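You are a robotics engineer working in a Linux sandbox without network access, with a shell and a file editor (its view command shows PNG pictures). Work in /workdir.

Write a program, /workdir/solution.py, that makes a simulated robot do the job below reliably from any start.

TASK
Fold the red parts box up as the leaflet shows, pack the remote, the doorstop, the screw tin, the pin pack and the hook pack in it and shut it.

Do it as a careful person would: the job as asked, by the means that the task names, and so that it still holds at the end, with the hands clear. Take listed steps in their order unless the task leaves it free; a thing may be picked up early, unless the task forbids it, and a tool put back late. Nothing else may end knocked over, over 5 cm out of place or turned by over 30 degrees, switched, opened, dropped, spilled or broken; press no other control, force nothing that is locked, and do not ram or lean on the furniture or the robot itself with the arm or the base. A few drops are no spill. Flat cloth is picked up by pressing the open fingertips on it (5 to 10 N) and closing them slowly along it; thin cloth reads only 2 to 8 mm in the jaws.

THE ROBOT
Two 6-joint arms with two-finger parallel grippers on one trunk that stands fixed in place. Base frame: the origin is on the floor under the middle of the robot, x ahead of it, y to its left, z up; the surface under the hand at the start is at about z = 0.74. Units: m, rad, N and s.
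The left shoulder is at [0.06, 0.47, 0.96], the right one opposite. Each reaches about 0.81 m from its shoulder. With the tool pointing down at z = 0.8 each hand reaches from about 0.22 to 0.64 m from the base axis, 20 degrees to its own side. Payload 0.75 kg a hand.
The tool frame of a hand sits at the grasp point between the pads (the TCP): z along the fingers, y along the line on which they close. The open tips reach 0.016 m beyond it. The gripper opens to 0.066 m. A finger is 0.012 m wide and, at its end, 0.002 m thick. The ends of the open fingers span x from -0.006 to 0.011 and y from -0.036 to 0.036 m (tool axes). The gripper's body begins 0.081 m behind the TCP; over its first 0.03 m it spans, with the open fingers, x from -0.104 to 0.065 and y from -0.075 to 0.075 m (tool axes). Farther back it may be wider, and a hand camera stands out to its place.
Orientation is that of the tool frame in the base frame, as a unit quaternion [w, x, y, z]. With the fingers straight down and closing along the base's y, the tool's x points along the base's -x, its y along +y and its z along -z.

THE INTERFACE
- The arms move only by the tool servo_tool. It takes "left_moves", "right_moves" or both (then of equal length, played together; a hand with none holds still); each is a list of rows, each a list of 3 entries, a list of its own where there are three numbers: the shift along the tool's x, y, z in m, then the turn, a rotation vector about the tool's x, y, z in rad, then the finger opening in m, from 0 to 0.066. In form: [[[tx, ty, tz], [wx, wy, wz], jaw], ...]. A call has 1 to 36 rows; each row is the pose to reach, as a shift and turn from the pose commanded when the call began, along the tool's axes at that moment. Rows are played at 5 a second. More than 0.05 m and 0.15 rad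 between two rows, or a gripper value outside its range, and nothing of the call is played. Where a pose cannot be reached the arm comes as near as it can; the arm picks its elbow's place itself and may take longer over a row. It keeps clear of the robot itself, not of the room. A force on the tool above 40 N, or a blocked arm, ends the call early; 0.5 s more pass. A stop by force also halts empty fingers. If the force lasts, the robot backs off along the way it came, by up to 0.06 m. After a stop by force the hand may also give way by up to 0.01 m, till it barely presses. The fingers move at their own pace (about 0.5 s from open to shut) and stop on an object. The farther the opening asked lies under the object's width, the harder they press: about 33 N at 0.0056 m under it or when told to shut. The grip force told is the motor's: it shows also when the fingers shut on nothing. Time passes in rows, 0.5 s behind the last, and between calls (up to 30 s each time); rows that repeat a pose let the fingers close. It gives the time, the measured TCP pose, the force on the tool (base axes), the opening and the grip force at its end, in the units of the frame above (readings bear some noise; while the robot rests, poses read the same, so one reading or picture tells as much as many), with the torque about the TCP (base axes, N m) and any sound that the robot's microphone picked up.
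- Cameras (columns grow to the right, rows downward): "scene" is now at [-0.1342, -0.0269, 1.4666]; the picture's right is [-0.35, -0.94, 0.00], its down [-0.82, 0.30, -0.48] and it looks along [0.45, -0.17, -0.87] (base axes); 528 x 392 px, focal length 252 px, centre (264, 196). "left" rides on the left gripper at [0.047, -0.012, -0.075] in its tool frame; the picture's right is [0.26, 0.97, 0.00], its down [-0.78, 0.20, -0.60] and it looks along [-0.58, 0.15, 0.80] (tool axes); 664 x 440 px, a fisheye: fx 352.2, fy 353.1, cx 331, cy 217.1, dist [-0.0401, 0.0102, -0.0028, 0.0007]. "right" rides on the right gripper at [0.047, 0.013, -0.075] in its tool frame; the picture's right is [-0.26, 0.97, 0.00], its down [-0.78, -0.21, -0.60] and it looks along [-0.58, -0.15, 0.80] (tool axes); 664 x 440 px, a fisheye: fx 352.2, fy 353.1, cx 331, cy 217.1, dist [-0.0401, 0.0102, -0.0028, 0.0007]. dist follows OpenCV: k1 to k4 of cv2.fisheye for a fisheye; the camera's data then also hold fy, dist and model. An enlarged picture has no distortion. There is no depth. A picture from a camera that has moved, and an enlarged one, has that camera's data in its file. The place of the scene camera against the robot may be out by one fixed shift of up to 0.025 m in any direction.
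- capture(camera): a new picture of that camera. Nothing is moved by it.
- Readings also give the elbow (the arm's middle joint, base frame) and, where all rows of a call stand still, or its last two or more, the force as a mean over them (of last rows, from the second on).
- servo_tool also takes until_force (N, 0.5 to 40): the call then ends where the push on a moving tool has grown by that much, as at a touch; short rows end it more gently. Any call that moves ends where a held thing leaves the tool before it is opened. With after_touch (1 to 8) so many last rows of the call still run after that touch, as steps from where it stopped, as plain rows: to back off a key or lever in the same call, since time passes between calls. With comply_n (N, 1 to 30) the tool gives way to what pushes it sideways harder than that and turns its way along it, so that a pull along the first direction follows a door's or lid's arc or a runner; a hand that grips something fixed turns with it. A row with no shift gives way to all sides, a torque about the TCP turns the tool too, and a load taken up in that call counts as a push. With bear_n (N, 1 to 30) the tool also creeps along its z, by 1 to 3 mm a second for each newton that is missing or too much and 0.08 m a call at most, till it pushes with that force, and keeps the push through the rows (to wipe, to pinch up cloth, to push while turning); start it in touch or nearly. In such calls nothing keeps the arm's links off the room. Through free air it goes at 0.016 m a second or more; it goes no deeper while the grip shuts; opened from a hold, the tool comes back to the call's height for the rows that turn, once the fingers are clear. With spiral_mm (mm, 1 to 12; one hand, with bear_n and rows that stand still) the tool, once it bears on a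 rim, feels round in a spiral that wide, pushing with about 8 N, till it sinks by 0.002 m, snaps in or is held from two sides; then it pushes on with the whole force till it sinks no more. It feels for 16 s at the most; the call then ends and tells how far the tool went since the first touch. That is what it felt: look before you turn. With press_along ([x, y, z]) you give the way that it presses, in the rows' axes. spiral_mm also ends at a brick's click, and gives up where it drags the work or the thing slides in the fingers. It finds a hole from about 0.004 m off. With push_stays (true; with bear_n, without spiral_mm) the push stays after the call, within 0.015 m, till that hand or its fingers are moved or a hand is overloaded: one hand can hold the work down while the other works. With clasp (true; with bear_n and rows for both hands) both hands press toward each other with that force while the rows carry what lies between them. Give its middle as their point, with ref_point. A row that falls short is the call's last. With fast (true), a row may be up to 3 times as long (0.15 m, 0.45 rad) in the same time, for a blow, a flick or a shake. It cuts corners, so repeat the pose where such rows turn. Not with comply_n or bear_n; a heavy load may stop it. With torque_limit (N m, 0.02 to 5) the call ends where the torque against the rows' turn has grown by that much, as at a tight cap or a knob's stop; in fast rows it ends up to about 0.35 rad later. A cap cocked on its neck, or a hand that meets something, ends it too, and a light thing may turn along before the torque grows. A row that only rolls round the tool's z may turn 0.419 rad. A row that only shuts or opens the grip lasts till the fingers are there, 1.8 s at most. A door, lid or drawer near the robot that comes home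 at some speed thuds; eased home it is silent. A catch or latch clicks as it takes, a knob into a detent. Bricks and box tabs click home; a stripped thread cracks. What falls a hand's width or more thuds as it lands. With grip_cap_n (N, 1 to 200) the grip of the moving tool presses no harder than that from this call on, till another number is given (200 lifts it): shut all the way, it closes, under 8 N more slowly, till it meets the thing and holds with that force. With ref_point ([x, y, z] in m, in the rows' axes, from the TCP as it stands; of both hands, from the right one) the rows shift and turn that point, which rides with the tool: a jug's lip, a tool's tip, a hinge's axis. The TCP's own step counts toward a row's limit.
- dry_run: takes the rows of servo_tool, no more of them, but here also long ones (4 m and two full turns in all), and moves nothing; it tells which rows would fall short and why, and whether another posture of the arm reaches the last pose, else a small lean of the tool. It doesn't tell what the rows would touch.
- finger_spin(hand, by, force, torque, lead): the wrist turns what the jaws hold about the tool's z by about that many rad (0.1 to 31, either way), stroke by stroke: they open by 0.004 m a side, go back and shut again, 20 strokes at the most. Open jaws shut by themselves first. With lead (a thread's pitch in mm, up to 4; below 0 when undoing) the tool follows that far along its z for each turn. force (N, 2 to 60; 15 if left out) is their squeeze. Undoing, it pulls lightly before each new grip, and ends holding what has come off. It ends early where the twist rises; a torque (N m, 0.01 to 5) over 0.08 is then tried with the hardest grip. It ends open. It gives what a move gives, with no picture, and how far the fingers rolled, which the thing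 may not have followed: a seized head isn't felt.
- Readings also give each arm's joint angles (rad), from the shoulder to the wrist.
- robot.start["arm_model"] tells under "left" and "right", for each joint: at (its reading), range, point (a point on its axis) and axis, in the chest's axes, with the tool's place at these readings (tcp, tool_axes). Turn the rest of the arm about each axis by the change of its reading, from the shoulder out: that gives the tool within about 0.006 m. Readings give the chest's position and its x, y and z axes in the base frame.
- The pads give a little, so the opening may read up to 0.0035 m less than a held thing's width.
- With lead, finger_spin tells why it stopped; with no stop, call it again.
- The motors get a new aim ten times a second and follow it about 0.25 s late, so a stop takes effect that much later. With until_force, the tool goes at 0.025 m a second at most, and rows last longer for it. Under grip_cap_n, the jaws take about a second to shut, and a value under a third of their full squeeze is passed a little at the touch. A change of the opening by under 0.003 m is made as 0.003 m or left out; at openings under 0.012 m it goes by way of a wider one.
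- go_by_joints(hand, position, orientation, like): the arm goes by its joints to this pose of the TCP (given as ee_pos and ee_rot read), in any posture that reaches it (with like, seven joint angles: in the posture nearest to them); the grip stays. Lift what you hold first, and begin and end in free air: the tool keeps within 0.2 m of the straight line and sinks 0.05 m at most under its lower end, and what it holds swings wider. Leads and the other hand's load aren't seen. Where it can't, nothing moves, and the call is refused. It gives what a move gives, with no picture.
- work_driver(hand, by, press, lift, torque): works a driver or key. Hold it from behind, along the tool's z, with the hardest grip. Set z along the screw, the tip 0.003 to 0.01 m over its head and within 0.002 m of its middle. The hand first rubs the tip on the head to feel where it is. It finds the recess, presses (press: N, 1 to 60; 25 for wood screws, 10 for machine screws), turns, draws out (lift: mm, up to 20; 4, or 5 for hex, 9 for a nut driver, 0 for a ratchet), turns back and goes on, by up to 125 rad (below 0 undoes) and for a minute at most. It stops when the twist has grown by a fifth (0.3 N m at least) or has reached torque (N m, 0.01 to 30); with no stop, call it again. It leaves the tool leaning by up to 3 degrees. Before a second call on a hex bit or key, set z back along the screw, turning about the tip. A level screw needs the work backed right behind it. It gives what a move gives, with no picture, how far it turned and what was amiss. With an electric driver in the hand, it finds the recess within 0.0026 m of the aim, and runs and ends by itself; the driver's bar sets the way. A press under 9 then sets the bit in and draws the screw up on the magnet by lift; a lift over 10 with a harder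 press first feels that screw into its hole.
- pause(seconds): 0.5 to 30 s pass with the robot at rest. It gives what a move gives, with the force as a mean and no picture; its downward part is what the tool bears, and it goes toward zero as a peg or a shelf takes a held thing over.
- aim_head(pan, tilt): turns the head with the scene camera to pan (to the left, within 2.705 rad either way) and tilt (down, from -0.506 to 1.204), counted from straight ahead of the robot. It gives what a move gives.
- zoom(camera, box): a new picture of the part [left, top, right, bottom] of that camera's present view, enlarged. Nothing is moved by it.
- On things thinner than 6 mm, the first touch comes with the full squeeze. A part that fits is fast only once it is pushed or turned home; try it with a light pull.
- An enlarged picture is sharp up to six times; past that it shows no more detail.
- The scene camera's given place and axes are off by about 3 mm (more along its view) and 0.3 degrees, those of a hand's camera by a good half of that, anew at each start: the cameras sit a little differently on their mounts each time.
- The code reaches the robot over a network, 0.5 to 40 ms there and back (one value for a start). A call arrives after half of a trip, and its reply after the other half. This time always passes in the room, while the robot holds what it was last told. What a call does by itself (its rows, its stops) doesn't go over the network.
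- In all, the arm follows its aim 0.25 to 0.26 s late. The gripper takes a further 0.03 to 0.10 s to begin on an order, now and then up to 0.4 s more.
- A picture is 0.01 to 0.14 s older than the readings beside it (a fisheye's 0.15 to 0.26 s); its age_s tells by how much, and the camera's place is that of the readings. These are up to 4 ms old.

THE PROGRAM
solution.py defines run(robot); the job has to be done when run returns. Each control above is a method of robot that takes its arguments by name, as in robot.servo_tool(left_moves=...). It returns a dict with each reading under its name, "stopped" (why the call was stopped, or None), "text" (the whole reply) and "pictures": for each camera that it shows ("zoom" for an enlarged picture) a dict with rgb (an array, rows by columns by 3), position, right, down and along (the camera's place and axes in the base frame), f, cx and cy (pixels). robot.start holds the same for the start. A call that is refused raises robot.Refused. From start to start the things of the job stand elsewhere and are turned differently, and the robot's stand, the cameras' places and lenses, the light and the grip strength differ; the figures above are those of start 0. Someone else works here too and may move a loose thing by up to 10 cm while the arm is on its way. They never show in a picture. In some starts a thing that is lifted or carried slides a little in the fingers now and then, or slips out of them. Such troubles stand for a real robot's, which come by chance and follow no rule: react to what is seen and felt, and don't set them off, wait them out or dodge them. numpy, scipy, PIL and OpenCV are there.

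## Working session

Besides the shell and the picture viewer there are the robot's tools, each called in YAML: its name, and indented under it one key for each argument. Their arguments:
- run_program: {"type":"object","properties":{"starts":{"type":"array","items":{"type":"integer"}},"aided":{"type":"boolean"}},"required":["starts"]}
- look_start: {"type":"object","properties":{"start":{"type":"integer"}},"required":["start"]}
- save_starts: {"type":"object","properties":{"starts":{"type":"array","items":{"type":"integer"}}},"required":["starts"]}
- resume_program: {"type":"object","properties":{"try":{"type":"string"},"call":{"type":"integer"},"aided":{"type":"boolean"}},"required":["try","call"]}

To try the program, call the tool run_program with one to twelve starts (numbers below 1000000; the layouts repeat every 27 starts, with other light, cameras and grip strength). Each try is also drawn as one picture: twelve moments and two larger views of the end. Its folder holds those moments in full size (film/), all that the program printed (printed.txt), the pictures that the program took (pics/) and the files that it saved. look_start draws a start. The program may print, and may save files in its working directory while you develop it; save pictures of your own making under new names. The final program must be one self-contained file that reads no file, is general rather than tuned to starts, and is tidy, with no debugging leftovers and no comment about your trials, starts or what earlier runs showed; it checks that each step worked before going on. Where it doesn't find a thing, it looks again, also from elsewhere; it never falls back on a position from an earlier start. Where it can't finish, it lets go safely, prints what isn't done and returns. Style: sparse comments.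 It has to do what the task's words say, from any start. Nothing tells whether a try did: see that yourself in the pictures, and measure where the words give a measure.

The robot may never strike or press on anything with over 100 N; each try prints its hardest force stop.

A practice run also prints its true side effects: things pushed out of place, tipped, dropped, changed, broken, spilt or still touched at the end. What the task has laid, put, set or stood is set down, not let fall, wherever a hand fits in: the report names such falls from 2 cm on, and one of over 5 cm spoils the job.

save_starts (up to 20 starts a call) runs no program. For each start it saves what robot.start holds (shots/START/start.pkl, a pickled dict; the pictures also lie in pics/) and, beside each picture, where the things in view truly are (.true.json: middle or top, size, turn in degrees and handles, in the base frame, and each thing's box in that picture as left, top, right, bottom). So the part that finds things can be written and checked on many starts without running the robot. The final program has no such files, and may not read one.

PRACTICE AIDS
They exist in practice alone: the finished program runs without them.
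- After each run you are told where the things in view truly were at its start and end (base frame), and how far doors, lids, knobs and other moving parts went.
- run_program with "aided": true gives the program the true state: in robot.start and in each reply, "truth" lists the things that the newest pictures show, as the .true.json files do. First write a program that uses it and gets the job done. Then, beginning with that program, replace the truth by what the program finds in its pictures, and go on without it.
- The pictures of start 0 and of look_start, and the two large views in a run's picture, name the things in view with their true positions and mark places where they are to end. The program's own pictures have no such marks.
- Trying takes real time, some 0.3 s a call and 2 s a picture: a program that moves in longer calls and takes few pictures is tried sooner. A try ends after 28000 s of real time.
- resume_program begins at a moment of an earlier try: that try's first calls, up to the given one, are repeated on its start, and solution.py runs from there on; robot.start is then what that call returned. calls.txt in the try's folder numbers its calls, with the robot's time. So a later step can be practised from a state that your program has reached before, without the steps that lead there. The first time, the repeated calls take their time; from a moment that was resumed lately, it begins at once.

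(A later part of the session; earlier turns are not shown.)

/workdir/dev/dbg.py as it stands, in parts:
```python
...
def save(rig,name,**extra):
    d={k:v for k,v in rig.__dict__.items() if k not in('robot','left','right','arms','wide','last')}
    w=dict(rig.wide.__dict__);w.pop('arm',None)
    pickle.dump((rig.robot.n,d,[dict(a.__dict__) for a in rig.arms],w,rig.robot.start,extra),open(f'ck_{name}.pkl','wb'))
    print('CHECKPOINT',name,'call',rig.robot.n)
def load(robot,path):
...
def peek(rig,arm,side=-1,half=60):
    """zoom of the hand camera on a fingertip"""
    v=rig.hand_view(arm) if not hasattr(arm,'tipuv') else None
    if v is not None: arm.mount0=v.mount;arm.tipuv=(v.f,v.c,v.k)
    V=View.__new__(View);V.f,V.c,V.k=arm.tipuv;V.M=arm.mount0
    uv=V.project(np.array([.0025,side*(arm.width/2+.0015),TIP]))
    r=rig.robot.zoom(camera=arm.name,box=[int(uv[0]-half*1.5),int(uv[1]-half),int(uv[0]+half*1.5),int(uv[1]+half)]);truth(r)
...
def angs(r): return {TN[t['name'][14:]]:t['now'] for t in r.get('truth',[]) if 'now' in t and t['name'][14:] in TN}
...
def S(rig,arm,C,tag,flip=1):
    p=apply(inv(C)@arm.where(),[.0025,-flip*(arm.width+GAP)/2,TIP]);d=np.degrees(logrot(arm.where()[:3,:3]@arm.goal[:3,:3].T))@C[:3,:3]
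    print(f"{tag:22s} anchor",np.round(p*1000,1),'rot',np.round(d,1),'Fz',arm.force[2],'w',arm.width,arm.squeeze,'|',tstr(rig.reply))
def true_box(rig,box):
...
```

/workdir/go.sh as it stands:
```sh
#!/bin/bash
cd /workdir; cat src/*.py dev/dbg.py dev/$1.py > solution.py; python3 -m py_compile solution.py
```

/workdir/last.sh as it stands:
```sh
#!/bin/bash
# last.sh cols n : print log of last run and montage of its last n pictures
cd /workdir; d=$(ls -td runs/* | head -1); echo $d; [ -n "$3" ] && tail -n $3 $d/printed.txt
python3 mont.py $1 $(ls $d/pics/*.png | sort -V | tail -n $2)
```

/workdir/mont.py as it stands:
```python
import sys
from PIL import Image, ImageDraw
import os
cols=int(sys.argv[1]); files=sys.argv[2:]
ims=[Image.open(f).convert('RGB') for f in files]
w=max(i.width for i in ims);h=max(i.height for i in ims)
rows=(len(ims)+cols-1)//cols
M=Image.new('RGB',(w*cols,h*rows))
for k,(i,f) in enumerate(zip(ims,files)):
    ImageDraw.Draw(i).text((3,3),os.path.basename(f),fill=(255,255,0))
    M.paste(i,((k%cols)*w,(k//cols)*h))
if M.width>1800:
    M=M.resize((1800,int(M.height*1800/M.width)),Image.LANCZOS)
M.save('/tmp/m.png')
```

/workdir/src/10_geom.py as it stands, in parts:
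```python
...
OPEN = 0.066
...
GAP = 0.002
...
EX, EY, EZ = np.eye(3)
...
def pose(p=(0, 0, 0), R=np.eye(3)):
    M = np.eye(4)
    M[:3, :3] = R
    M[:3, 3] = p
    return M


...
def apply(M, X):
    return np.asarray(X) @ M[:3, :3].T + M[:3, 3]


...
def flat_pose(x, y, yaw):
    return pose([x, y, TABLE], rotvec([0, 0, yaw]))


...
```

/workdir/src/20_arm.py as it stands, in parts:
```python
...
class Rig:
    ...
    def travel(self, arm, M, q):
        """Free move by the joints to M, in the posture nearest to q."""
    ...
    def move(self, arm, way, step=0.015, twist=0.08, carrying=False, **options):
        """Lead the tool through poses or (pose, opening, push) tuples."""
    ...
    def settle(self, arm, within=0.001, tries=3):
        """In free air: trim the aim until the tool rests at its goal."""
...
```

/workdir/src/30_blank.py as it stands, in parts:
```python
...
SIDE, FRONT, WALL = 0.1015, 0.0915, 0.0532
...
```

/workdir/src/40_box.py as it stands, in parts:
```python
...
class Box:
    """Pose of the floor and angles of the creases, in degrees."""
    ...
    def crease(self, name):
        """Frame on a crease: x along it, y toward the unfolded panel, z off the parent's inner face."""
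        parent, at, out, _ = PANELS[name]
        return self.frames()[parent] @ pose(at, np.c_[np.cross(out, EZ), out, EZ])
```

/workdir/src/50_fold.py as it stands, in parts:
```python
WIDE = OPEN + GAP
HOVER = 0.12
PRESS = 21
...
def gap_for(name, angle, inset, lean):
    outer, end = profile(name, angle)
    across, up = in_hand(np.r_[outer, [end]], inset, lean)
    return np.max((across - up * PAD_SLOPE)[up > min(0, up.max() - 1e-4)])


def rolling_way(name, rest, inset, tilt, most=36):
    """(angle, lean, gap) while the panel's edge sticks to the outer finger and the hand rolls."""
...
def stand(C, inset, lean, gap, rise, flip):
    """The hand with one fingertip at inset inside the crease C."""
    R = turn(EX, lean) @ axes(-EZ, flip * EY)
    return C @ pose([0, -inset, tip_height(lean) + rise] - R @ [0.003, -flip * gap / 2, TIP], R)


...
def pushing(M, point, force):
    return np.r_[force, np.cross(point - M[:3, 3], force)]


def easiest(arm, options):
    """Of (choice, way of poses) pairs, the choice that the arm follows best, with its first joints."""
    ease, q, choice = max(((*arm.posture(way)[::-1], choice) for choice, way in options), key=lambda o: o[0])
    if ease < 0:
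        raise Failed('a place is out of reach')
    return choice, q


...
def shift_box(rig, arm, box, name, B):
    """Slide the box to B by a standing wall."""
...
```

```bash
cd /workdir && cat runs/029_start4/printed.txt | head -50; sed -n 30,60p runs/029_start4/trace.txt
```

```text
touch                  anchor [ 1.3 -7.3  1.3] rot [ 0.1  0.2 -0. ] Fz 23.3 w 0.0658 0.1 | [0.404, -0.175, 0.741] -6/0 
pinch -2.6 0 0.0592    anchor [ 0.7 -6.   1.4] rot [0.4 0.4 0.6] Fz 25.1 w 0.0591 7.4 | [0.404, -0.175, 0.741] -6/0 
want 45/36/0.0551      anchor [ 0.8 -4.6  2.1] rot [0.2 0.2 0.9] Fz 26.2 w 0.0543 6.7 | [0.404, -0.175, 0.741] -6/0 near=42
pinch -1.0 18 0.0558   anchor [ 0.7 -3.3  1.3] rot [0.4 0.7 0.4] Fz 22.6 w 0.0535 7.6 | [0.404, -0.175, 0.741] -6/0 near=16
want 61/36/0.0506      anchor [ 1.1 -3.4  2.1] rot [0.3 0.2 1. ] Fz 26.1 w 0.0501 7.3 | [0.404, -0.175, 0.741] -6/0 near=56
pinch -1.0 26 0.0524   anchor [ 0.7 -2.6  1.2] rot [0.5 0.7 0.7] Fz 24.2 w 0.0496 7.4 | [0.404, -0.175, 0.741] -6/0 near=25
want 70/36/0.0462      anchor [ 1.  -3.5  2.1] rot [0.1 0.1 0.9] Fz 26.2 w 0.0462 7.0 | [0.404, -0.175, 0.741] -6/0 near=64
pinch -1.0 31 0.0495   anchor [ 0.9 -3.9  1.2] rot [0.3 0.6 0.5] Fz 24.6 w 0.0462 5.2 | [0.405, -0.175, 0.741] -6/0 near=32
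want 115/40/0.0135     anchor [ 1.  -4.1  1.9] rot [-0.1  0.4  0.4] Fz 26.0 w 0.0101 0.0 | [0.405, -0.175, 0.741] -6/0 near=116
left                   anchor [  1.3  -8.3 122.3] rot [0.1 0.2 0.1] Fz -5.1 w 0.0437 0.0 | [0.407, -0.176, 0.742] -6/0 near=60
touch                  anchor [ -2.4 -31.7   1.2] rot [ 0.1  0.4 -0.1] Fz 24.1 w 0.0655 0.2 | [0.407, -0.176, 0.741] -6/0 near=60
want 135/40/0.0215     anchor [ -0.3 -28.1   2. ] rot [0.3 0.8 0.9] Fz 25.1 w 0.019 0.0 | [0.406, -0.176, 0.741] -5/0 near=136 nfe=-4 nbe=-4
left                   anchor [  1.9 -34.  123.9] rot [-0.1  0.  -0. ] Fz -6.9 w 0.0633 0.1 | [0.411, -0.176, 0.742] -6/0 near=78 nfe=-1 nbe=-1
CHECKPOINT near call 68
touch                  anchor [-0.5 -9.1  1.4] rot [-0.2  0.3  0. ] Fz 26.5 w 0.0661 1.4 | [0.398, -0.267, 0.741] 1/0 near=78
pinch -2.6 0 0.0592    anchor [-0.3 -7.7  1.5] rot [ 0.4  0.3 -0.1] Fz 14.5 w 0.0588 7.4 | [0.398, -0.267, 0.741] 1/0 near=78
want 45/36/0.0556      anchor [ 0.5 -8.7  1.6] rot [-0.7  0.2 -0.6] Fz 7.7 w 0.0454 0.0 | [0.396, -0.267, 0.741] 1/0 near=77
left                   anchor [ -0.5 -47.7 100.9] rot [-0.2 -0.2 -0. ] Fz -7.5 w 0.0661 0.1 | [0.393, -0.268, 0.742] 2/0 near=77 nfe=-1
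touch                  anchor [ 0.6 -7.7  1.2] rot [ 0.2 -0.1 -0.2] Fz 27.9 w 0.0661 0.1 | [0.393, -0.268, 0.741] 2/0 near=77
pinch -2.6 0 0.0591    anchor [ 0.5 -6.8  1.3] rot [ 0.5  0.1 -0.3] Fz 14.7 w 0.058 6.9 | [0.393, -0.268, 0.741] 1/0 near=77
want 44/36/0.0544      anchor [ 1.8 -6.9  1.6] rot [-0.8  0.1 -0.6] Fz 6.5 w 0.0445 0.0 | [0.391, -0.269, 0.741] 1/0 near=77
left                   anchor [ -0.9 -45.5 103.5] rot [ 0.1 -0.2 -0.3] Fz -5.9 w 0.0655 0.1 | [0.387, -0.27, 0.742] 2/0 near=77 nfe=-1
touch                  anchor [-1.2 -5.7  1.4] rot [0.2 0.3 0. ] Fz 27.4 w 0.0661 1.0 | [0.387, -0.27, 0.741] 2/0 near=77
pinch -2.6 0 0.0591    anchor [-1.4 -5.8  1.4] rot [ 0.3  0.1 -0.1] Fz 15.9 w 0.0566 7.9 | [0.387, -0.27, 0.741] 2/0 near=77
want 44/36/0.0540      anchor [ 0.4 -5.2  1.5] rot [-0.8 -0.1 -0.5] Fz 8.7 w 0.0431 0.0 | [0.383, -0.271, 0.741] 1/0 near=77
left                   anchor [  0.6 -44.3 101.8] rot [-0.3 -0.3 -0.3] Fz -5.5 w 0.0655 0.1 | [0.379, -0.272, 0.742] 2/0 near=77 nfe=-1
touch                  anchor [ 0.7 -8.9  1.3] rot [ 0.2 -0.  -0. ] Fz 28.2 w 0.0658 0.8 | [0.379, -0.272, 0.741] 2/0 near=77
pinch -2.6 0 0.0591    anchor [ 0.8 -6.9  1.4] rot [0.9 0.1 0. ] Fz 15.3 w 0.0588 7.2 | [0.38, -0.272, 0.741] 2/0 near=77
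want 45/36/0.0556      anchor [ 1.6 -8.   1.6] rot [-1.2  0.4 -0.6] Fz 6.1 w 0.0451 0.0 | [0.378, -0.273, 0.741] 2/0 near=77
left                   anchor [ -1.4 -47.1 102.1] rot [-0.   0.1  0.4] Fz -6.3 w 0.0655 0.0 | [0.374, -0.274, 0.742] 2/0 near=77 nfe=-1
CHECKPOINT far call 137
   grip 0.0022 [-1.  -0.5  2.3] [0.374, -0.274, 0.742] 2/0 nfe=-1 near=77 nbe=-1
   ear 46 0.0022 [ 5.2  8.9 -5. ] [0.371, -0.278, 0.742] 0/0 nfe=43 near=77 nbe=-1
   ear 98 0.0022 [ 4.8  7.8 -5.7] [0.371, -0.281, 0.742] 0/0 nfe=94 near=77 nbe=-1
   ear 150 0.0022 [ 5.8  6.8 -5.3] [0.37, -0.282, 0.742] 0/0 nfe=147 near=77 nbe=-1
Traceback (most recent call last):
  File "solution.py", line 918, in run
    true_box(rig,box);fold_ear(rig,arm,box,name,150)
                      ~~~~~~~~^^^^^^^^^^^^^^^^^^^^^^
  File "solution.py", line 791, in fold_ear
    way, q = easiest(arm, [(way, [lifted(way[0], HOVER)] + way[::5] + way[-1:]) for way in ways])
             ~~~~~~~^^^^^^^^^^^^^^^^^^^^^^^^^^^^^^^^^^^^^^^^^^^^^^^^^^^^^^^^^^^^^^^^^^^^^^^^^^^^^
  File "solution.py", line 684, in easiest
    raise Failed('a place is out of reach')
<run_path>.Failed: a place is out of reach
64 t=86 servo r n=36 p=[ 336. -164.  759.] z=[-0.63  0.06 -0.78] w=0.019 0.1 F=[-9.8, -8.5, 24.9] | [0.406, -0.176, 0.741] -5/0 near=136 nfe=-4 nbe=-4
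65 t=87 servo r n=1 p=[ 336. -164.  759.] z=[-0.63  0.06 -0.78] w=0.019 0.0 F=[-9.2, -7.9, 25.1] | [0.406, -0.176, 0.741] -5/0 near=136 nfe=-4 nbe=-4
66 t=90 servo r n=12 p=[ 308. -161.  761.] z=[-0.07  0.02 -1.  ] w=0.0636 0.3 F=[7.1, 8.4, 4.7] | [0.412, -0.175, 0.741] -6/0 near=78 nfe=-1 nbe=-1
67 t=92 servo r n=8 p=[ 307. -158.  880.] z=[ 0.01  0.02 -1.  ] w=0.0633 0.1 F=[-0.1, -0.5, -6.9] | [0.411, -0.176, 0.742] -6/0 near=78 nfe=-1 nbe=-1
69 t=93 go_by r n=0 p=[ 298. -158.  904.] z=[ 0.22 -0.   -0.97] w=0.0633 0.0 F=[6.0, 8.8, -1.5] | [0.411, -0.176, 0.742] -6/0 near=78 nfe=-1 nbe=-1
70 t=96 servo r n=9 p=[ 299. -159.  783.] z=[ 0.22 -0.   -0.97] w=0.0305 0.0 F=[-0.9, -1.1, 3.8] | [0.411, -0.176, 0.742] -6/0 near=78 nfe=-1 nbe=-1
71 t=98 servo r n=5 p=[ 300. -160.  783.] z=[ 0.22 -0.   -0.98] w=0.0022 15.7 F=[-2.1, -4.2, 4.1] | [0.413, -0.176, 0.742] -6/0 near=77 nfe=-1 nbe=-1
72 t=102 servo r n=16 p=[ 284. -264.  784.] z=[ 0.22  0.02 -0.98] w=0.0022 15.8 F=[-1.7, 0.3, 8.3] | [0.398, -0.267, 0.741] 1/0 near=78 nfe=-1 nbe=-1
73 t=103 servo r n=3 p=[ 284. -265.  782.] z=[ 0.22  0.01 -0.98] w=0.0302 0.1 F=[-1.6, -0.8, 0.2] | [0.398, -0.267, 0.742] 1/0 near=78 nfe=-1 nbe=-1
74 t=104 servo r n=5 p=[ 272. -264.  877.] z=[ 0.23  0.02 -0.97] w=0.0302 0.1 F=[0.4, 0.3, -6.4] | [0.398, -0.267, 0.742] 1/0 near=78 nfe=-1 nbe=-1
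76 t=107 go_by r n=0 p=[ 525. -260.  880.] z=[ 0.02  0.02 -1.  ] w=0.0302 0.1 F=[-12.9, -5.5, -0.5] | [0.398, -0.267, 0.742] 1/0 near=78
77 t=108 servo r n=6 p=[ 526. -260.  765.] z=[ 0.    0.02 -1.  ] w=0.0658 0.1 F=[0.2, 0.3, 3.6] | [0.398, -0.267, 0.742] 1/0 near=78
78 t=109 servo r n=1 p=[ 527. -262.  765.] z=[ 0.    0.01 -1.  ] w=0.0658 0.0 F=[-11.7, -5.5, 2.9] | [0.398, -0.267, 0.742] 1/0 near=78
79 t=110 servo r n=1 p=[ 528. -260.  765.] z=[ 0.01  0.01 -1.  ] w=0.0658 0.2 F=[-11.2, -4.7, 2.4] | [0.398, -0.267, 0.742] 1/0 near=78
80 t=110 servo r n=1 p=[ 525. -261.  763.] z=[-0.    0.01 -1.  ] w=0.0658 0.1 F=[6.1, 2.6, 0.4] | [0.398, -0.267, 0.742] 1/0 near=78
81 t=112 servo r n=4 p=[ 526. -260.  758.] z=[-0.    0.02 -1.  ] w=0.0661 1.4 F=[4.3, 1.4, 26.5] | [0.398, -0.267, 0.741] 1/0 near=78
82 t=113 servo r n=1 p=[ 525. -260.  758.] z=[-0.01  0.02 -1.  ] w=0.0658 0.1 F=[-8.6, -3.2, 25.3] | [0.398, -0.267, 0.741] 1/0 near=78
83 t=113 servo r n=1 p=[ 526. -260.  757.] z=[-0.02  0.01 -1.  ] w=0.0658 0.6 F=[-8.4, -3.6, 24.1] | [0.398, -0.267, 0.741] 1/0 near=78
84 t=114 servo r n=1 p=[ 526. -260.  757.] z=[-0.02  0.01 -1.  ] w=0.0661 1.1 F=[-11.6, -4.3, 24.9] | [0.398, -0.267, 0.741] 1/0 near=78
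85 t=115 servo r n=1 p=[ 527. -260.  757.] z=[-0.03  0.01 -1.  ] w=0.0647 0.1 F=[-12.5, -5.4, 24.1] | [0.398, -0.267, 0.742] 1/0 near=78
86 t=116 servo r n=1 p=[ 527. -260.  757.] z=[-0.02  0.01 -1.  ] w=0.0655 0.0 F=[10.4, 4.1, 18.3] | [0.398, -0.267, 0.741] 1/0 near=78
87 t=117 servo r n=5 p=[ 523. -261.  757.] z=[-0.02  0.02 -1.  ] w=0.0588 7.4 F=[9.6, 4.0, 14.5] | [0.398, -0.267, 0.741] 1/0 near=78
88 t=120 servo r n=13 p=[ 496. -260.  769.] z=[ 0.57  0.03 -0.82] w=0.0454 0.0 F=[6.9, 4.2, 7.7] | [0.396, -0.267, 0.741] 1/0 near=77
89 t=122 servo r n=5 p=[ 499. -261.  776.] z=[ 0.58  0.03 -0.81] w=0.0655 0.0 F=[2.3, -0.3, -0.9] | [0.393, -0.268, 0.741] 2/0 near=77
90 t=124 servo r n=6 p=[ 467. -259.  876.] z=[ 0.59  0.03 -0.81] w=0.0661 0.1 F=[0.6, -1.3, -7.5] | [0.393, -0.268, 0.742] 2/0 near=77 nfe=-1
92 t=125 go_by r n=0 p=[ 520. -261.  880.] z=[ 0.02  0.01 -1.  ] w=0.0661 0.1 F=[-12.2, -4.0, -0.2] | [0.393, -0.268, 0.742] 2/0 near=77
93 t=127 servo r n=6 p=[ 517. -262.  763.] z=[-0.01  0.01 -1.  ] w=0.0661 0.2 F=[-6.2, -2.8, 3.3] | [0.393, -0.268, 0.742] 2/0 near=77
94 t=128 servo r n=1 p=[ 525. -259.  767.] z=[ 0.02  0.02 -1.  ] w=0.0661 0.0 F=[-10.4, -4.5, 2.9] | [0.393, -0.268, 0.742] 2/0 near=77
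95 t=129 servo r n=1 p=[ 520. -261.  764.] z=[-0.    0.01 -1.  ] w=0.0661 0.2 F=[3.3, 1.8, 1.2] | [0.393, -0.268, 0.742] 2/0 near=77
96 t=130 servo r n=1 p=[ 520. -262.  764.] z=[ 0.    0.01 -1.  ] w=0.0661 0.1 F=[-0.3, -0.8, 0.7] | [0.393, -0.268, 0.742] 2/0 near=77
97 t=131 servo r n=4 p=[ 521. -262.  758.] z=[ 0.01  0.01 -1.  ] w=0.0661 0.1 F=[5.7, 2.0, 27.9] | [0.393, -0.268, 0.741] 2/0 near=77
```

View /workdir/runs/029_start4/film.png

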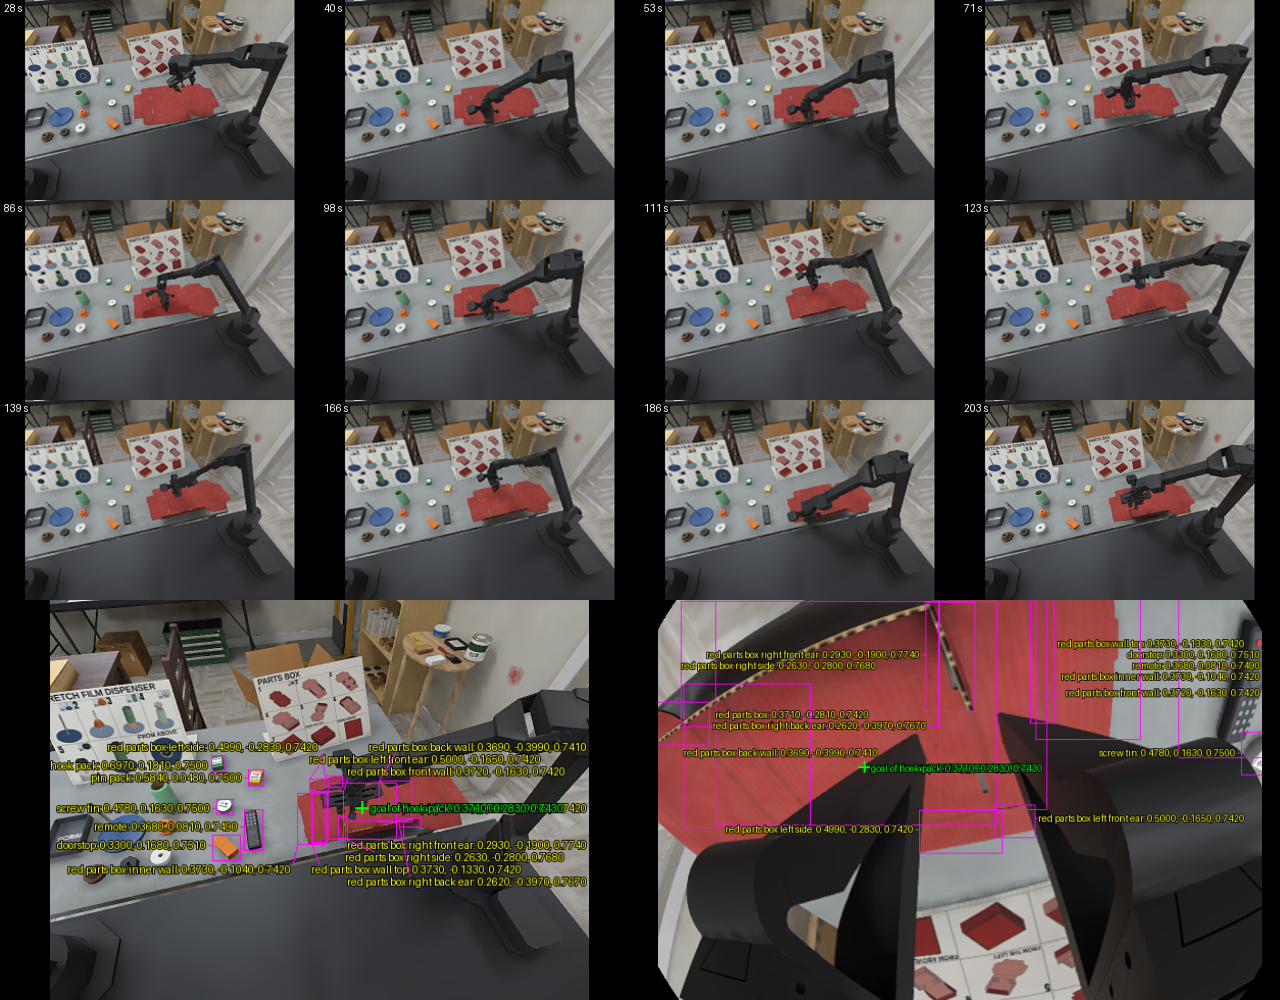

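```bash
cd /workdir && cat > dev/e12.py <<'EOF'
def run(robot):
    rig,e=load(robot,'/workdir/runs/029_start4/ck_near.pkl');L,R=rig.arms;box=Box(e['B']);arm=R
    box.angle['near']=78
    shift_box(rig,arm,box,'near',flat_pose(.395,-.27,0))
    true_box(rig,box);save(rig,'shift',B=box.B)
    name='far';rest=0;inset=WIDE-.0065-WALL
    places = [(box.crease(name), flip) for flip in (1, -1)]
    (C, flip), q = easiest(arm, [((C, flip), [stand(C, inset, 0, WIDE, HOVER, flip), stand(C, inset, -5, WIDE, 0, flip),
                                              stand(C, inset, 40, 0.04, 0, flip)]) for C, flip in places])
    def pressing(lean, gap, under=0., force=PRESS):
        M = stand(C, inset, lean, gap, 0, flip)
        return M, gap - GAP - under, pushing(M, apply(C, [0, -inset, 0]), -force * EZ)
    rig.travel(arm, stand(C, inset, 0, WIDE, HOVER, flip), q)
    rig.move(arm, [(stand(C, inset, -1, WIDE, 0.008, flip), OPEN)], step=0.02, grip_cap_n=200)
    rig.settle(arm)
    tilt=-1
    rig.move(arm, [stand(C, inset, tilt, WIDE, 0.003, flip), pressing(tilt, WIDE)], step=0.008)
    for tilt in (-1.5,-2,-2.5,-3,-2.6):
        rig.move(arm,[pressing(tilt,WIDE)]);S(rig,arm,C,f'{tilt} tq {arm.torque@C[:3,0]:.2f}',flip)
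    peek(rig,arm,flip,40)
    steep = gap_for(name, 55, inset, tilt);gap = gap_for(name, rest, inset, tilt)
    rig.move(arm, [(pressing(tilt, gap)[0], steep - GAP, pressing(tilt, gap)[2])] * 5, grip_cap_n=9)
    S(rig,arm,C,f'pinch tq {arm.torque@C[:3,0]:.2f}',flip);peek(rig,arm,flip,40)
    way = rolling_way(name, rest, inset, tilt)
    for a,lean,gap in way[1:5]:
        rig.move(arm,[pressing(lean,gap,.01)]);S(rig,arm,C,f'{lean:.1f} {gap-GAP:.4f} tq {arm.torque@C[:3,0]:.2f}',flip);peek(rig,arm,flip,40)
EOF
./go.sh e12
```

```text
(no output)
```

resume_program:
  try: "029_start4"
  call: 68
  aided: true

```text
start 4: the program ran to its end; ended at 120 s after 28 calls; force stops 0; side effects: parts box is still touched; picture: runs/030_start4/film.png
truly, at the start (base frame, m): red parts box middle [0.404, -0.175, 0.741], turned 174.0 degrees; remote middle [0.368, 0.081, 0.749], turned 91.0 degrees; red parts box inside top [0.404, -0.177, 0.743], turned 174.0 degrees; doorstop middle [0.33, 0.168, 0.751], turned -145.0 degrees; screw tin middle [0.478, 0.163, 0.75], turned -118.0 degrees; pin pack middle [0.584, 0.048, 0.75], turned 72.0 degrees; hook pack middle [0.697, 0.181, 0.75], turned 92.0 degrees; red parts box right side middle [0.277, -0.162, 0.741], turned to 0.0 degrees (shut 90.0, open 0.0); red parts box right front ear middle [0.289, -0.045, 0.741], turned to -0.0 degrees (shut 90.0, open 0.0); red parts box front wall middle [0.416, -0.057, 0.741], turned to -0.0 degrees (shut 90.0, open 0.0); red parts box right back ear middle [0.265, -0.279, 0.741], turned to 0.0 degrees (shut 90.0, open 0.0); red parts box back wall middle [0.393, -0.293, 0.741], turned to -0.0 degrees (shut 90.0, open 0.0); red parts box wall top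 middle [0.419, -0.027, 0.741], turned to -0.0 degrees (shut 90.0, open 0.0); red parts box inner wall middle [0.422, 0.002, 0.741], turned to -0.0 degrees (shut 90.0, open 0.0); red parts box left side middle [0.532, -0.188, 0.741], turned to 0.0 degrees (shut 90.0, open 0.0); red parts box left front ear middle [0.544, -0.071, 0.741], turned to -0.0 degrees (shut 90.0, open 0.0)
truly, at the end (base frame, m): red parts box middle [0.397, -0.267, 0.741], turned -179.0 degrees; remote middle [0.368, 0.081, 0.749], turned 91.0 degrees; red parts box inside top [0.397, -0.269, 0.743], turned -179.0 degrees; doorstop middle [0.33, 0.168, 0.751], turned -145.0 degrees; screw tin middle [0.478, 0.163, 0.75], turned -118.0 degrees; pin pack middle [0.584, 0.048, 0.75], turned 72.0 degrees; hook pack middle [0.697, 0.181, 0.75], turned 92.0 degrees; red parts box left side middle [0.525, -0.266, 0.742], turned to 0.1 degrees (shut 90.0, open 0.0); red parts box left front ear middle [0.523, -0.148, 0.742], turned to 0.1 degrees (shut 90.0, open 0.0); red parts box left back ear middle [0.527, -0.383, 0.742], turned to 0.2 degrees (shut 90.0, open 0.0); red parts box front wall middle [0.395, -0.149, 0.742], turned to 0.0 degrees (shut 90.0, open 0.0); red parts box back wall middle [0.399, -0.386, 0.742], turned to 0.0 degrees (shut 90.0, open 0.0); red parts box wall top middle [0.395, -0.119, 0.742], turned to -0.0 degrees (shut 90.0, open 0.0); red parts box inner wall middle [0.395, -0.09, 0.742], turned to -0.0 degrees (shut 90.0, open 0.0); red parts box right side middle [0.29, -0.269, 0.768], turned to 77.4 degrees (shut 90.0, open 0.0); red parts box left lid wing middle [0.518, -0.5, 0.742], turned to 0.1 degrees (shut 90.0, open 0.0)
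truly, parts that move: red parts box right side turns from 90 (shut) to 0 (open) degrees: 0 at the start, 0 to 136.1 on the way, 77.4 at the end; red parts box right front ear turns from 90 (shut) to 0 (open) degrees: -0 at the start, -4.4 to -0 on the way, -0.8 at the end; red parts box front wall turns from 90 (shut) to 0 (open) degrees: -0 at the start, -0 to 0.1 on the way, 0 at the end; red parts box right back ear turns from 90 (shut) to 0 (open) degrees: 0 at the start, -4.4 to 0 on the way, -0.8 at the end; red parts box back wall turns from 90 (shut) to 0 (open) degrees: -0 at the start, -0.2 to 0.1 on the way, 0 at the end; red parts box wall top turns from 90 (shut) to 0 (open) degrees: -0 at the start, -0 to -0 on the way, -0 at the end; red parts box inner wall turns from 90 (shut) to 0 (open) degrees: -0 at the start, -0 to -0 on the way, -0 at the end; red parts box left side turns from 90 (shut) to 0 (open) degrees: 0 at the start, 0 to 6.4 on the way, 0.1 at the end
CHECKPOINT shift call 75
-1.5 tq -0.62          anchor [-1.3 -7.3  1.3] rot [0.  0.2 0.1] Fz 24.4 w 0.0658 0.0 | [0.399, -0.267, 0.741] 1/0 near=78
-2 tq -0.57            anchor [-1.3 -7.2  1.4] rot [0.5 0.2 0.1] Fz 23.6 w 0.0658 0.5 | [0.399, -0.267, 0.741] 1/0 near=78
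-2.5 tq -0.59          anchor [-1.5 -7.   1.6] rot [0.3 0.1 0.1] Fz 25.1 w 0.0658 0.3 | [0.399, -0.267, 0.741] 1/0 near=78
-3 tq 0.75             anchor [-1.7 -6.1  1.5] rot [0.4 0.2 0.1] Fz 24.1 w 0.065 0.1 | [0.399, -0.267, 0.741] 1/0 near=78
-2.6 tq -0.87          anchor [-1.6 -6.3  1.6] rot [0.6 0.3 0.1] Fz 17.0 w 0.0652 0.1 | [0.399, -0.267, 0.741] 1/0 near=78
   TRUTH box [0.399, -0.267, 0.741] yaw -179.0 tilt 0; right side=78
pinch tq -0.55         anchor [-1.3 -6.7  1.8] rot [0.4 0.3 0.1] Fz 15.4 w 0.0577 7.6 | [0.399, -0.267, 0.741] 1/0 near=78
   TRUTH box [0.399, -0.267, 0.741] yaw -179.0 tilt 0; right side=78
0.4 0.0591 tq -0.76    anchor [-1.4 -6.5  1.6] rot [0.7 0.2 0.1] Fz 14.0 w 0.0574 7.6 | [0.399, -0.267, 0.741] 1/0 far=4 near=78
   TRUTH box [0.399, -0.267, 0.741] yaw -179.0 tilt 0; left side=4; right side=78
3.3 0.0589 tq -0.74    anchor [-1.4 -6.8  1.5] rot [ 0.2  0.3 -0. ] Fz 12.4 w 0.0574 7.6 | [0.399, -0.267, 0.741] 1/0 far=6 near=78
   TRUTH box [0.399, -0.267, 0.741] yaw -179.0 tilt 0; left side=6; right side=78
6.3 0.0587 tq -0.19    anchor [-0.7 -7.1  1.5] rot [-0.5 -0.1 -0.2] Fz 14.7 w 0.0484 0.0 | [0.397, -0.267, 0.741] 1/0 near=77
   TRUTH box [0.397, -0.267, 0.741] yaw -179.0 tilt 0; right side=77
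9.3 0.0585 tq -0.69    anchor [-0.7 -7.1  1.5] rot [-0.6  0.  -0.2] Fz 15.9 w 0.0484 0.1 | [0.397, -0.267, 0.741] 1/0 near=77
   TRUTH box [0.397, -0.267, 0.741] yaw -179.0 tilt 0; right side=77
```

```bash
cd /workdir && ./last.sh 3 6; head -8 $(ls -td runs/* | head -1)/printed.txt
```

```text
runs/030_start4
CHECKPOINT shift call 75
-1.5 tq -0.62          anchor [-1.3 -7.3  1.3] rot [0.  0.2 0.1] Fz 24.4 w 0.0658 0.0 | [0.399, -0.267, 0.741] 1/0 near=78
-2 tq -0.57            anchor [-1.3 -7.2  1.4] rot [0.5 0.2 0.1] Fz 23.6 w 0.0658 0.5 | [0.399, -0.267, 0.741] 1/0 near=78
-2.5 tq -0.59          anchor [-1.5 -7.   1.6] rot [0.3 0.1 0.1] Fz 25.1 w 0.0658 0.3 | [0.399, -0.267, 0.741] 1/0 near=78
-3 tq 0.75             anchor [-1.7 -6.1  1.5] rot [0.4 0.2 0.1] Fz 24.1 w 0.065 0.1 | [0.399, -0.267, 0.741] 1/0 near=78
-2.6 tq -0.87          anchor [-1.6 -6.3  1.6] rot [0.6 0.3 0.1] Fz 17.0 w 0.0652 0.1 | [0.399, -0.267, 0.741] 1/0 near=78
   TRUTH box [0.399, -0.267, 0.741] yaw -179.0 tilt 0; right side=78
pinch tq -0.55         anchor [-1.3 -6.7  1.8] rot [0.4 0.3 0.1] Fz 15.4 w 0.0577 7.6 | [0.399, -0.267, 0.741] 1/0 near=78
```

View /tmp/m.png

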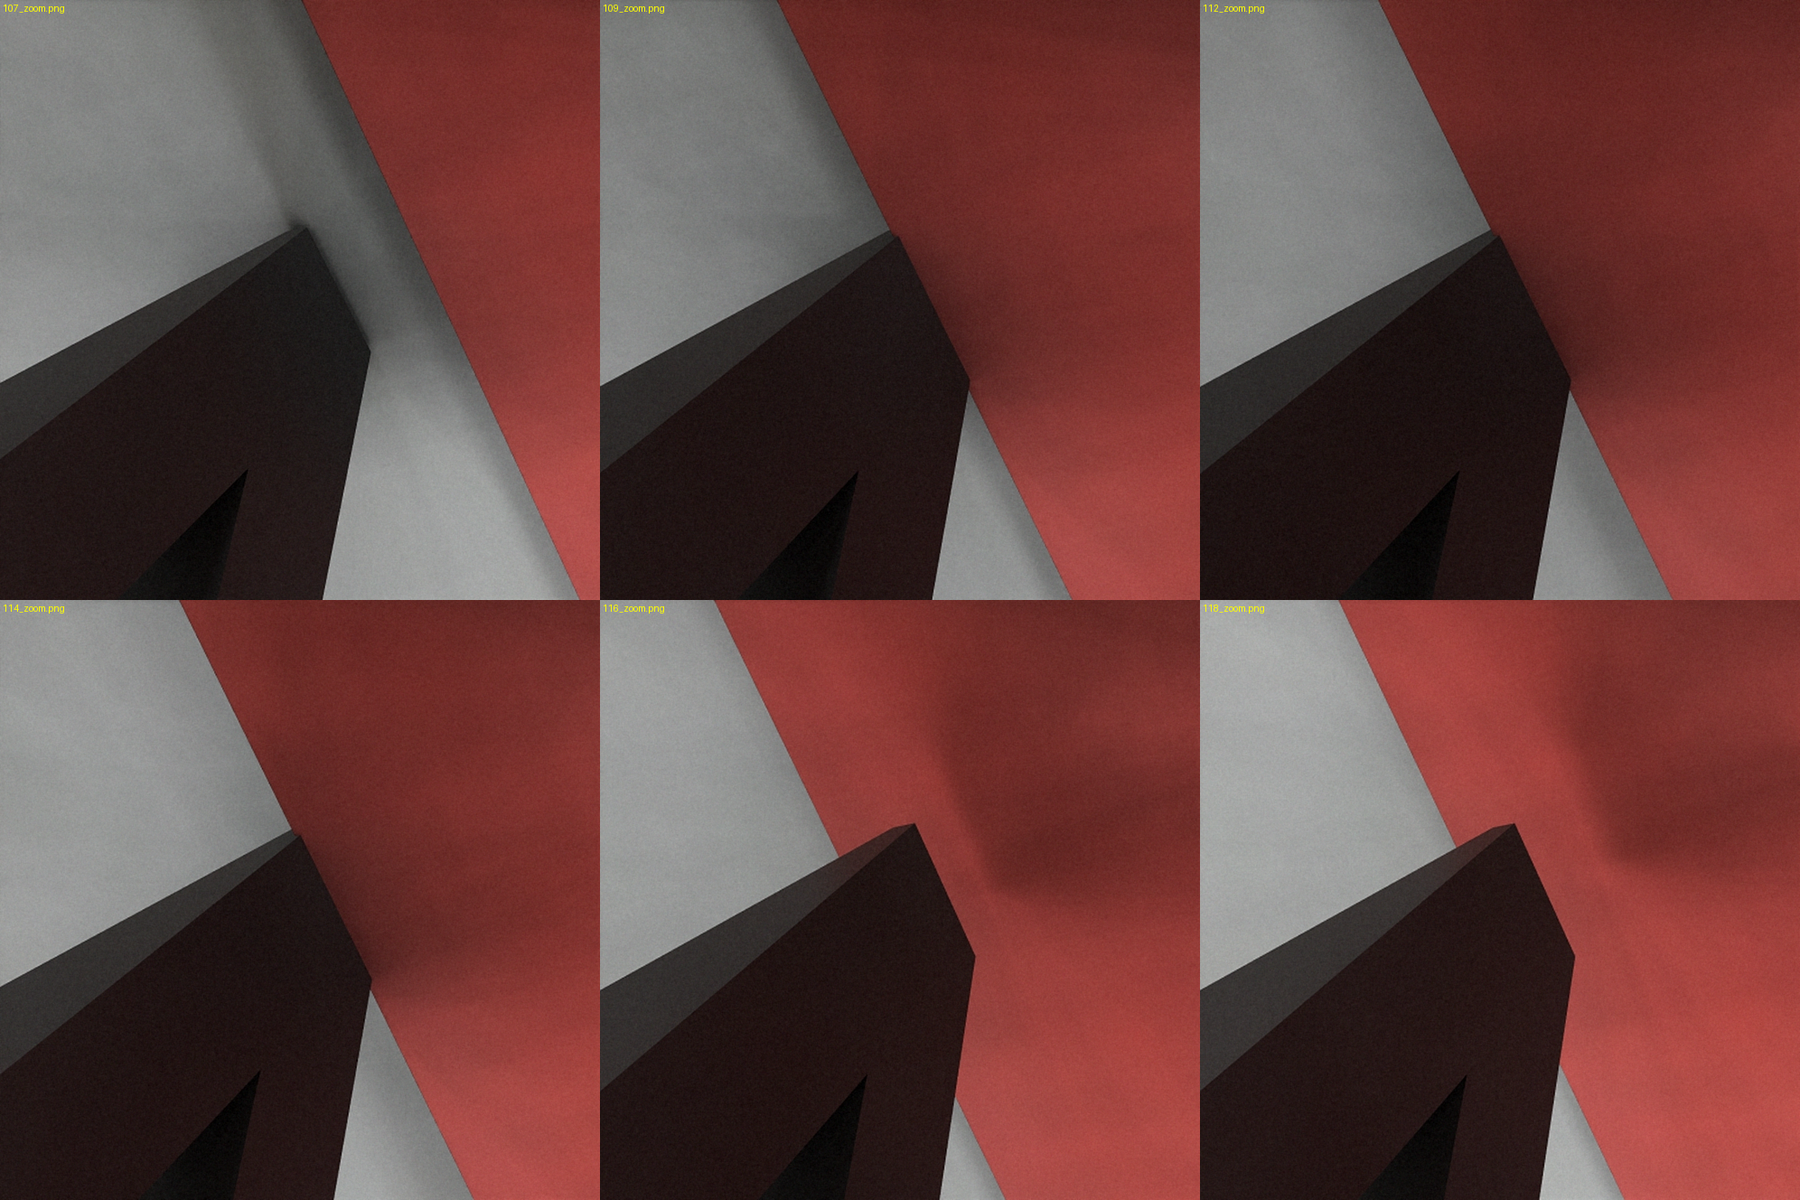

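```bash
cd /workdir && cat > dev/e13.py <<'EOF'
def run(robot):
    rig,e=load(robot,'/workdir/runs/030_start4/ck_shift.pkl');L,R=rig.arms;box=Box(e['B']);arm=R
    name='far';rest=0
    first=True
    for seat,cap in ((0,9),(.7,9),(1.4,9),(.7,13),(.7,6)):
        print('VARIANT',seat,cap)
        inset=WIDE-.0055-WALL
        places = [(box.crease(name), flip) for flip in (1, -1)]
        (C, flip), q = easiest(arm, [((C, flip), [stand(C, inset, 0, WIDE, HOVER, flip), stand(C, inset, -5, WIDE, 0, flip),
                                                  stand(C, inset, 40, 0.04, 0, flip)]) for C, flip in places])
        def pressing(lean, gap, under=0., force=PRESS):
            M = stand(C, inset, lean, gap, 0, flip)
            return M, gap - GAP - under, pushing(M, apply(C, [0, -inset, 0]), -force * EZ)
        if first: rig.travel(arm, stand(C, inset, 0, WIDE, HOVER, flip), q)
        first=False
        rig.move(arm, [(stand(C, inset, -1, WIDE, 0.008, flip), OPEN)], step=0.02, grip_cap_n=200)
        rig.settle(arm)
        tilt=-2
        rig.move(arm, [stand(C, inset, tilt, WIDE, 0.003, flip), pressing(tilt, WIDE)], step=0.008)
        steep = gap_for(name, 55, inset, tilt);gap = gap_for(name, rest, inset, tilt)
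        tilt=-2.4
        rig.move(arm, [pressing(tilt,gap,.008)] * 5, grip_cap_n=cap)
        S(rig,arm,C,f'pinch tq {arm.torque@C[:3,0]:.2f}',flip)
        more = np.clip(arm.width + GAP - gap, 0.001 - inset, 0.006)
        C, inset = C @ pose([0, more, 0]), inset + more;gap+=more
        if seat:
            rig.move(arm,[pressing(tilt-seat,gap,.003)]);S(rig,arm,C,f'seat tq {arm.torque@C[:3,0]:.2f}',flip)
        way = rolling_way(name, rest, inset, tilt)
        rig.move(arm,[pressing(lean,gap,.005) for a,lean,gap in way[2:5:2]],twist=.14)
        for k in range(6):
            print(f'   t={rig.clock:.1f} want {way[4][0]} far={angs(rig.reply)["far"]} w={arm.width} {arm.squeeze} Fz={arm.force[2]} tq {arm.torque@C[:3,0]:.2f}')
            if arm.squeeze<2: break
            a,lean,gap=way[4];rig.move(arm,[pressing(lean,gap,.005)])
        rig.move(arm,[pressing(2,gap,.005,10),(stand(C,inset,2,gap,.004,flip),gap-GAP-.005),(stand(C,inset,0,WIDE,.03,flip),OPEN)])
        true_box(rig,box)
EOF
./go.sh e13
```

```text
(no output)
```

resume_program:
  try: "030_start4"
  call: 75
  aided: true

```text
start 4: the program ran to its end; ended at 162 s after 58 calls; force stops 0; side effects: none; picture: runs/031_start4/film.png
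truly, at the start (base frame, m): red parts box middle [0.404, -0.175, 0.741], turned 174.0 degrees; remote middle [0.368, 0.081, 0.749], turned 91.0 degrees; red parts box inside top [0.404, -0.177, 0.743], turned 174.0 degrees; doorstop middle [0.33, 0.168, 0.751], turned -145.0 degrees; screw tin middle [0.478, 0.163, 0.75], turned -118.0 degrees; pin pack middle [0.584, 0.048, 0.75], turned 72.0 degrees; hook pack middle [0.697, 0.181, 0.75], turned 92.0 degrees; red parts box right side middle [0.277, -0.162, 0.741], turned to 0.0 degrees (shut 90.0, open 0.0); red parts box right front ear middle [0.289, -0.045, 0.741], turned to -0.0 degrees (shut 90.0, open 0.0); red parts box front wall middle [0.416, -0.057, 0.741], turned to -0.0 degrees (shut 90.0, open 0.0); red parts box right back ear middle [0.265, -0.279, 0.741], turned to 0.0 degrees (shut 90.0, open 0.0); red parts box back wall middle [0.393, -0.293, 0.741], turned to -0.0 degrees (shut 90.0, open 0.0); red parts box wall top middle [0.419, -0.027, 0.741], turned to -0.0 degrees (shut 90.0, open 0.0); red parts box inner wall middle [0.422, 0.002, 0.741], turned to -0.0 degrees (shut 90.0, open 0.0); red parts box left side middle [0.532, -0.188, 0.741], turned to 0.0 degrees (shut 90.0, open 0.0); red parts box left front ear middle [0.544, -0.071, 0.741], turned to -0.0 degrees (shut 90.0, open 0.0)
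truly, at the end (base frame, m): red parts box middle [0.391, -0.268, 0.742], turned -179.0 degrees; remote middle [0.368, 0.081, 0.749], turned 91.0 degrees; red parts box inside top [0.391, -0.27, 0.743], turned -179.0 degrees; doorstop middle [0.33, 0.168, 0.751], turned -145.0 degrees; screw tin middle [0.478, 0.163, 0.75], turned -118.0 degrees; pin pack middle [0.584, 0.048, 0.75], turned 72.0 degrees; hook pack middle [0.697, 0.181, 0.75], turned 92.0 degrees; red parts box left side middle [0.52, -0.267, 0.742], turned to 0.4 degrees (shut 90.0, open 0.0); red parts box left front ear middle [0.518, -0.149, 0.742], turned to 0.0 degrees (shut 90.0, open 0.0); red parts box left back ear middle [0.521, -0.384, 0.742], turned to 0.2 degrees (shut 90.0, open 0.0); red parts box front wall middle [0.39, -0.15, 0.742], turned to 0.0 degrees (shut 90.0, open 0.0); red parts box back wall middle [0.393, -0.386, 0.742], turned to 0.0 degrees (shut 90.0, open 0.0); red parts box wall top middle [0.39, -0.12, 0.742], turned to -0.0 degrees (shut 90.0, open 0.0); red parts box inner wall middle [0.39, -0.091, 0.742], turned to -0.0 degrees (shut 90.0, open 0.0); red parts box right side middle [0.284, -0.269, 0.768], turned to 77.2 degrees (shut 90.0, open 0.0); red parts box left lid wing middle [0.512, -0.502, 0.742], turned to 0.1 degrees (shut 90.0, open 0.0)
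truly, parts that move: red parts box right side turns from 90 (shut) to 0 (open) degrees: 0 at the start, 0 to 77.8 on the way, 77.2 at the end; red parts box right front ear turns from 90 (shut) to 0 (open) degrees: -0 at the start, -0.8 to -0 on the way, -0.8 at the end; red parts box front wall turns from 90 (shut) to 0 (open) degrees: -0 at the start, -0 to 0.1 on the way, 0 at the end; red parts box right back ear turns from 90 (shut) to 0 (open) degrees: 0 at the start, -0.8 to 0 on the way, -0.8 at the end; red parts box back wall turns from 90 (shut) to 0 (open) degrees: -0 at the start, -0.2 to 0.1 on the way, 0 at the end; red parts box wall top turns from 90 (shut) to 0 (open) degrees: -0 at the start, -0 to -0 on the way, -0 at the end; red parts box inner wall turns from 90 (shut) to 0 (open) degrees: -0 at the start, -0 to -0 on the way, -0 at the end; red parts box left side turns from 90 (shut) to 0 (open) degrees: 0 at the start, 0 to 14.1 on the way, 0.4 at the end
VARIANT 0 9
pinch tq -0.72         anchor [ -0.3 -10.1   1.5] rot [0.2 0.2 0.1] Fz 20.7 w 0.0613 7.7 | [0.399, -0.267, 0.741] 1/0 near=78
   t=113.3 want 14.5 far=14.1 w=0.0605 7.2 Fz=13.6 tq -0.66
   t=114.0 want 14.5 far=14.1 w=0.0605 7.2 Fz=15.2 tq -0.73
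   t=114.8 want 14.5 far=14.1 w=0.0605 7.3 Fz=14.4 tq -0.76
   t=115.5 want 14.5 far=14.1 w=0.0605 7.0 Fz=15.0 tq -0.73
   t=116.2 want 14.5 far=14.1 w=0.0605 7.5 Fz=15.4 tq -0.71
   t=117.0 want 14.5 far=14.1 w=0.0605 7.4 Fz=14.8 tq -0.70
VARIANT 0.7 9
pinch tq -0.86         anchor [  0.5 -10.3   1.6] rot [0.2 0.  0.1] Fz 18.3 w 0.0613 6.8 | [0.398, -0.267, 0.741] 1/0 far=1 near=77
seat tq 0.13           anchor [ 0.4 -9.8  1.4] rot [ 0.4 -0.   0.2] Fz 22.4 w 0.0599 3.8 | [0.398, -0.267, 0.741] 1/0 near=77
   t=127.4 want 14.5 far=-0.0 w=0.0546 0.1 Fz=12.4 tq -0.49
VARIANT 1.4 9
pinch tq -0.87         anchor [  1.1 -12.1   1.6] rot [ 0.1 -0.   0.4] Fz 22.1 w 0.063 7.1 | [0.395, -0.268, 0.741] 1/0 near=77
seat tq 0.84           anchor [  0.8 -10.5   1.8] rot [ 0.6 -0.3  0.1] Fz 26.1 w 0.0588 0.1 | [0.395, -0.268, 0.742] 1/0 near=77
   t=138.0 want 15.0 far=0.0 w=0.0554 0.1 Fz=14.8 tq -0.65
VARIANT 0.7 13
pinch tq -0.70         anchor [-0.  -8.7  1.5] rot [0.2 0.4 0.1] Fz 20.6 w 0.0605 12.0 | [0.396, -0.268, 0.741] 1/0 far=1 near=77
seat tq 0.67           anchor [-0.3 -5.7  1.4] rot [ 0.1  0.2 -0. ] Fz 23.9 w 0.0574 0.0 | [0.396, -0.268, 0.741] 1/0 near=77
   t=147.3 want 14.5 far=11.9 w=0.056 4.2 Fz=13.7 tq -0.73
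   t=148.1 want 14.5 far=11.9 w=0.056 3.9 Fz=13.5 tq -0.76
   t=148.8 want 14.5 far=11.9 w=0.056 3.7 Fz=14.2 tq -0.78
   t=149.5 want 14.5 far=11.9 w=0.056 4.3 Fz=14.6 tq -0.82
   t=150.3 want 14.5 far=11.9 w=0.056 3.7 Fz=15.1 tq -0.80
   t=151.0 want 14.5 far=11.9 w=0.056 3.7 Fz=14.3 tq -0.82
VARIANT 0.7 6
pinch tq -0.87         anchor [ -1.4 -10.3   1.7] rot [-0.1  0.2  0.1] Fz 20.4 w 0.0613 7.0 | [0.393, -0.268, 0.741] 1/0 near=77
seat tq 0.72           anchor [-1.4 -7.8  1.5] rot [ 0.2 -0.1  0.1] Fz 23.8 w 0.058 0.1 | [0.393, -0.268, 0.741] 1/0 near=77
   t=160.5 want 14.5 far=0.4 w=0.0538 0.1 Fz=13.3 tq -0.51
```

```bash
cd /workdir && head -40 $(ls -td runs/* | head -1)/printed.txt
```

```text
VARIANT 0 9
pinch tq -0.72         anchor [ -0.3 -10.1   1.5] rot [0.2 0.2 0.1] Fz 20.7 w 0.0613 7.7 | [0.399, -0.267, 0.741] 1/0 near=78
   t=113.3 want 14.5 far=14.1 w=0.0605 7.2 Fz=13.6 tq -0.66
   t=114.0 want 14.5 far=14.1 w=0.0605 7.2 Fz=15.2 tq -0.73
   t=114.8 want 14.5 far=14.1 w=0.0605 7.3 Fz=14.4 tq -0.76
   t=115.5 want 14.5 far=14.1 w=0.0605 7.0 Fz=15.0 tq -0.73
   t=116.2 want 14.5 far=14.1 w=0.0605 7.5 Fz=15.4 tq -0.71
   t=117.0 want 14.5 far=14.1 w=0.0605 7.4 Fz=14.8 tq -0.70
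VARIANT 0.7 9
pinch tq -0.86         anchor [  0.5 -10.3   1.6] rot [0.2 0.  0.1] Fz 18.3 w 0.0613 6.8 | [0.398, -0.267, 0.741] 1/0 far=1 near=77
seat tq 0.13           anchor [ 0.4 -9.8  1.4] rot [ 0.4 -0.   0.2] Fz 22.4 w 0.0599 3.8 | [0.398, -0.267, 0.741] 1/0 near=77
   t=127.4 want 14.5 far=-0.0 w=0.0546 0.1 Fz=12.4 tq -0.49
VARIANT 1.4 9
pinch tq -0.87         anchor [  1.1 -12.1   1.6] rot [ 0.1 -0.   0.4] Fz 22.1 w 0.063 7.1 | [0.395, -0.268, 0.741] 1/0 near=77
seat tq 0.84           anchor [  0.8 -10.5   1.8] rot [ 0.6 -0.3  0.1] Fz 26.1 w 0.0588 0.1 | [0.395, -0.268, 0.742] 1/0 near=77
   t=138.0 want 15.0 far=0.0 w=0.0554 0.1 Fz=14.8 tq -0.65
VARIANT 0.7 13
pinch tq -0.70         anchor [-0.  -8.7  1.5] rot [0.2 0.4 0.1] Fz 20.6 w 0.0605 12.0 | [0.396, -0.268, 0.741] 1/0 far=1 near=77
seat tq 0.67           anchor [-0.3 -5.7  1.4] rot [ 0.1  0.2 -0. ] Fz 23.9 w 0.0574 0.0 | [0.396, -0.268, 0.741] 1/0 near=77
   t=147.3 want 14.5 far=11.9 w=0.056 4.2 Fz=13.7 tq -0.73
   t=148.1 want 14.5 far=11.9 w=0.056 3.9 Fz=13.5 tq -0.76
   t=148.8 want 14.5 far=11.9 w=0.056 3.7 Fz=14.2 tq -0.78
   t=149.5 want 14.5 far=11.9 w=0.056 4.3 Fz=14.6 tq -0.82
   t=150.3 want 14.5 far=11.9 w=0.056 3.7 Fz=15.1 tq -0.80
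   t=151.0 want 14.5 far=11.9 w=0.056 3.7 Fz=14.3 tq -0.82
VARIANT 0.7 6
pinch tq -0.87         anchor [ -1.4 -10.3   1.7] rot [-0.1  0.2  0.1] Fz 20.4 w 0.0613 7.0 | [0.393, -0.268, 0.741] 1/0 near=77
seat tq 0.72           anchor [-1.4 -7.8  1.5] rot [ 0.2 -0.1  0.1] Fz 23.8 w 0.058 0.1 | [0.393, -0.268, 0.741] 1/0 near=77
   t=160.5 want 14.5 far=0.4 w=0.0538 0.1 Fz=13.3 tq -0.51
```

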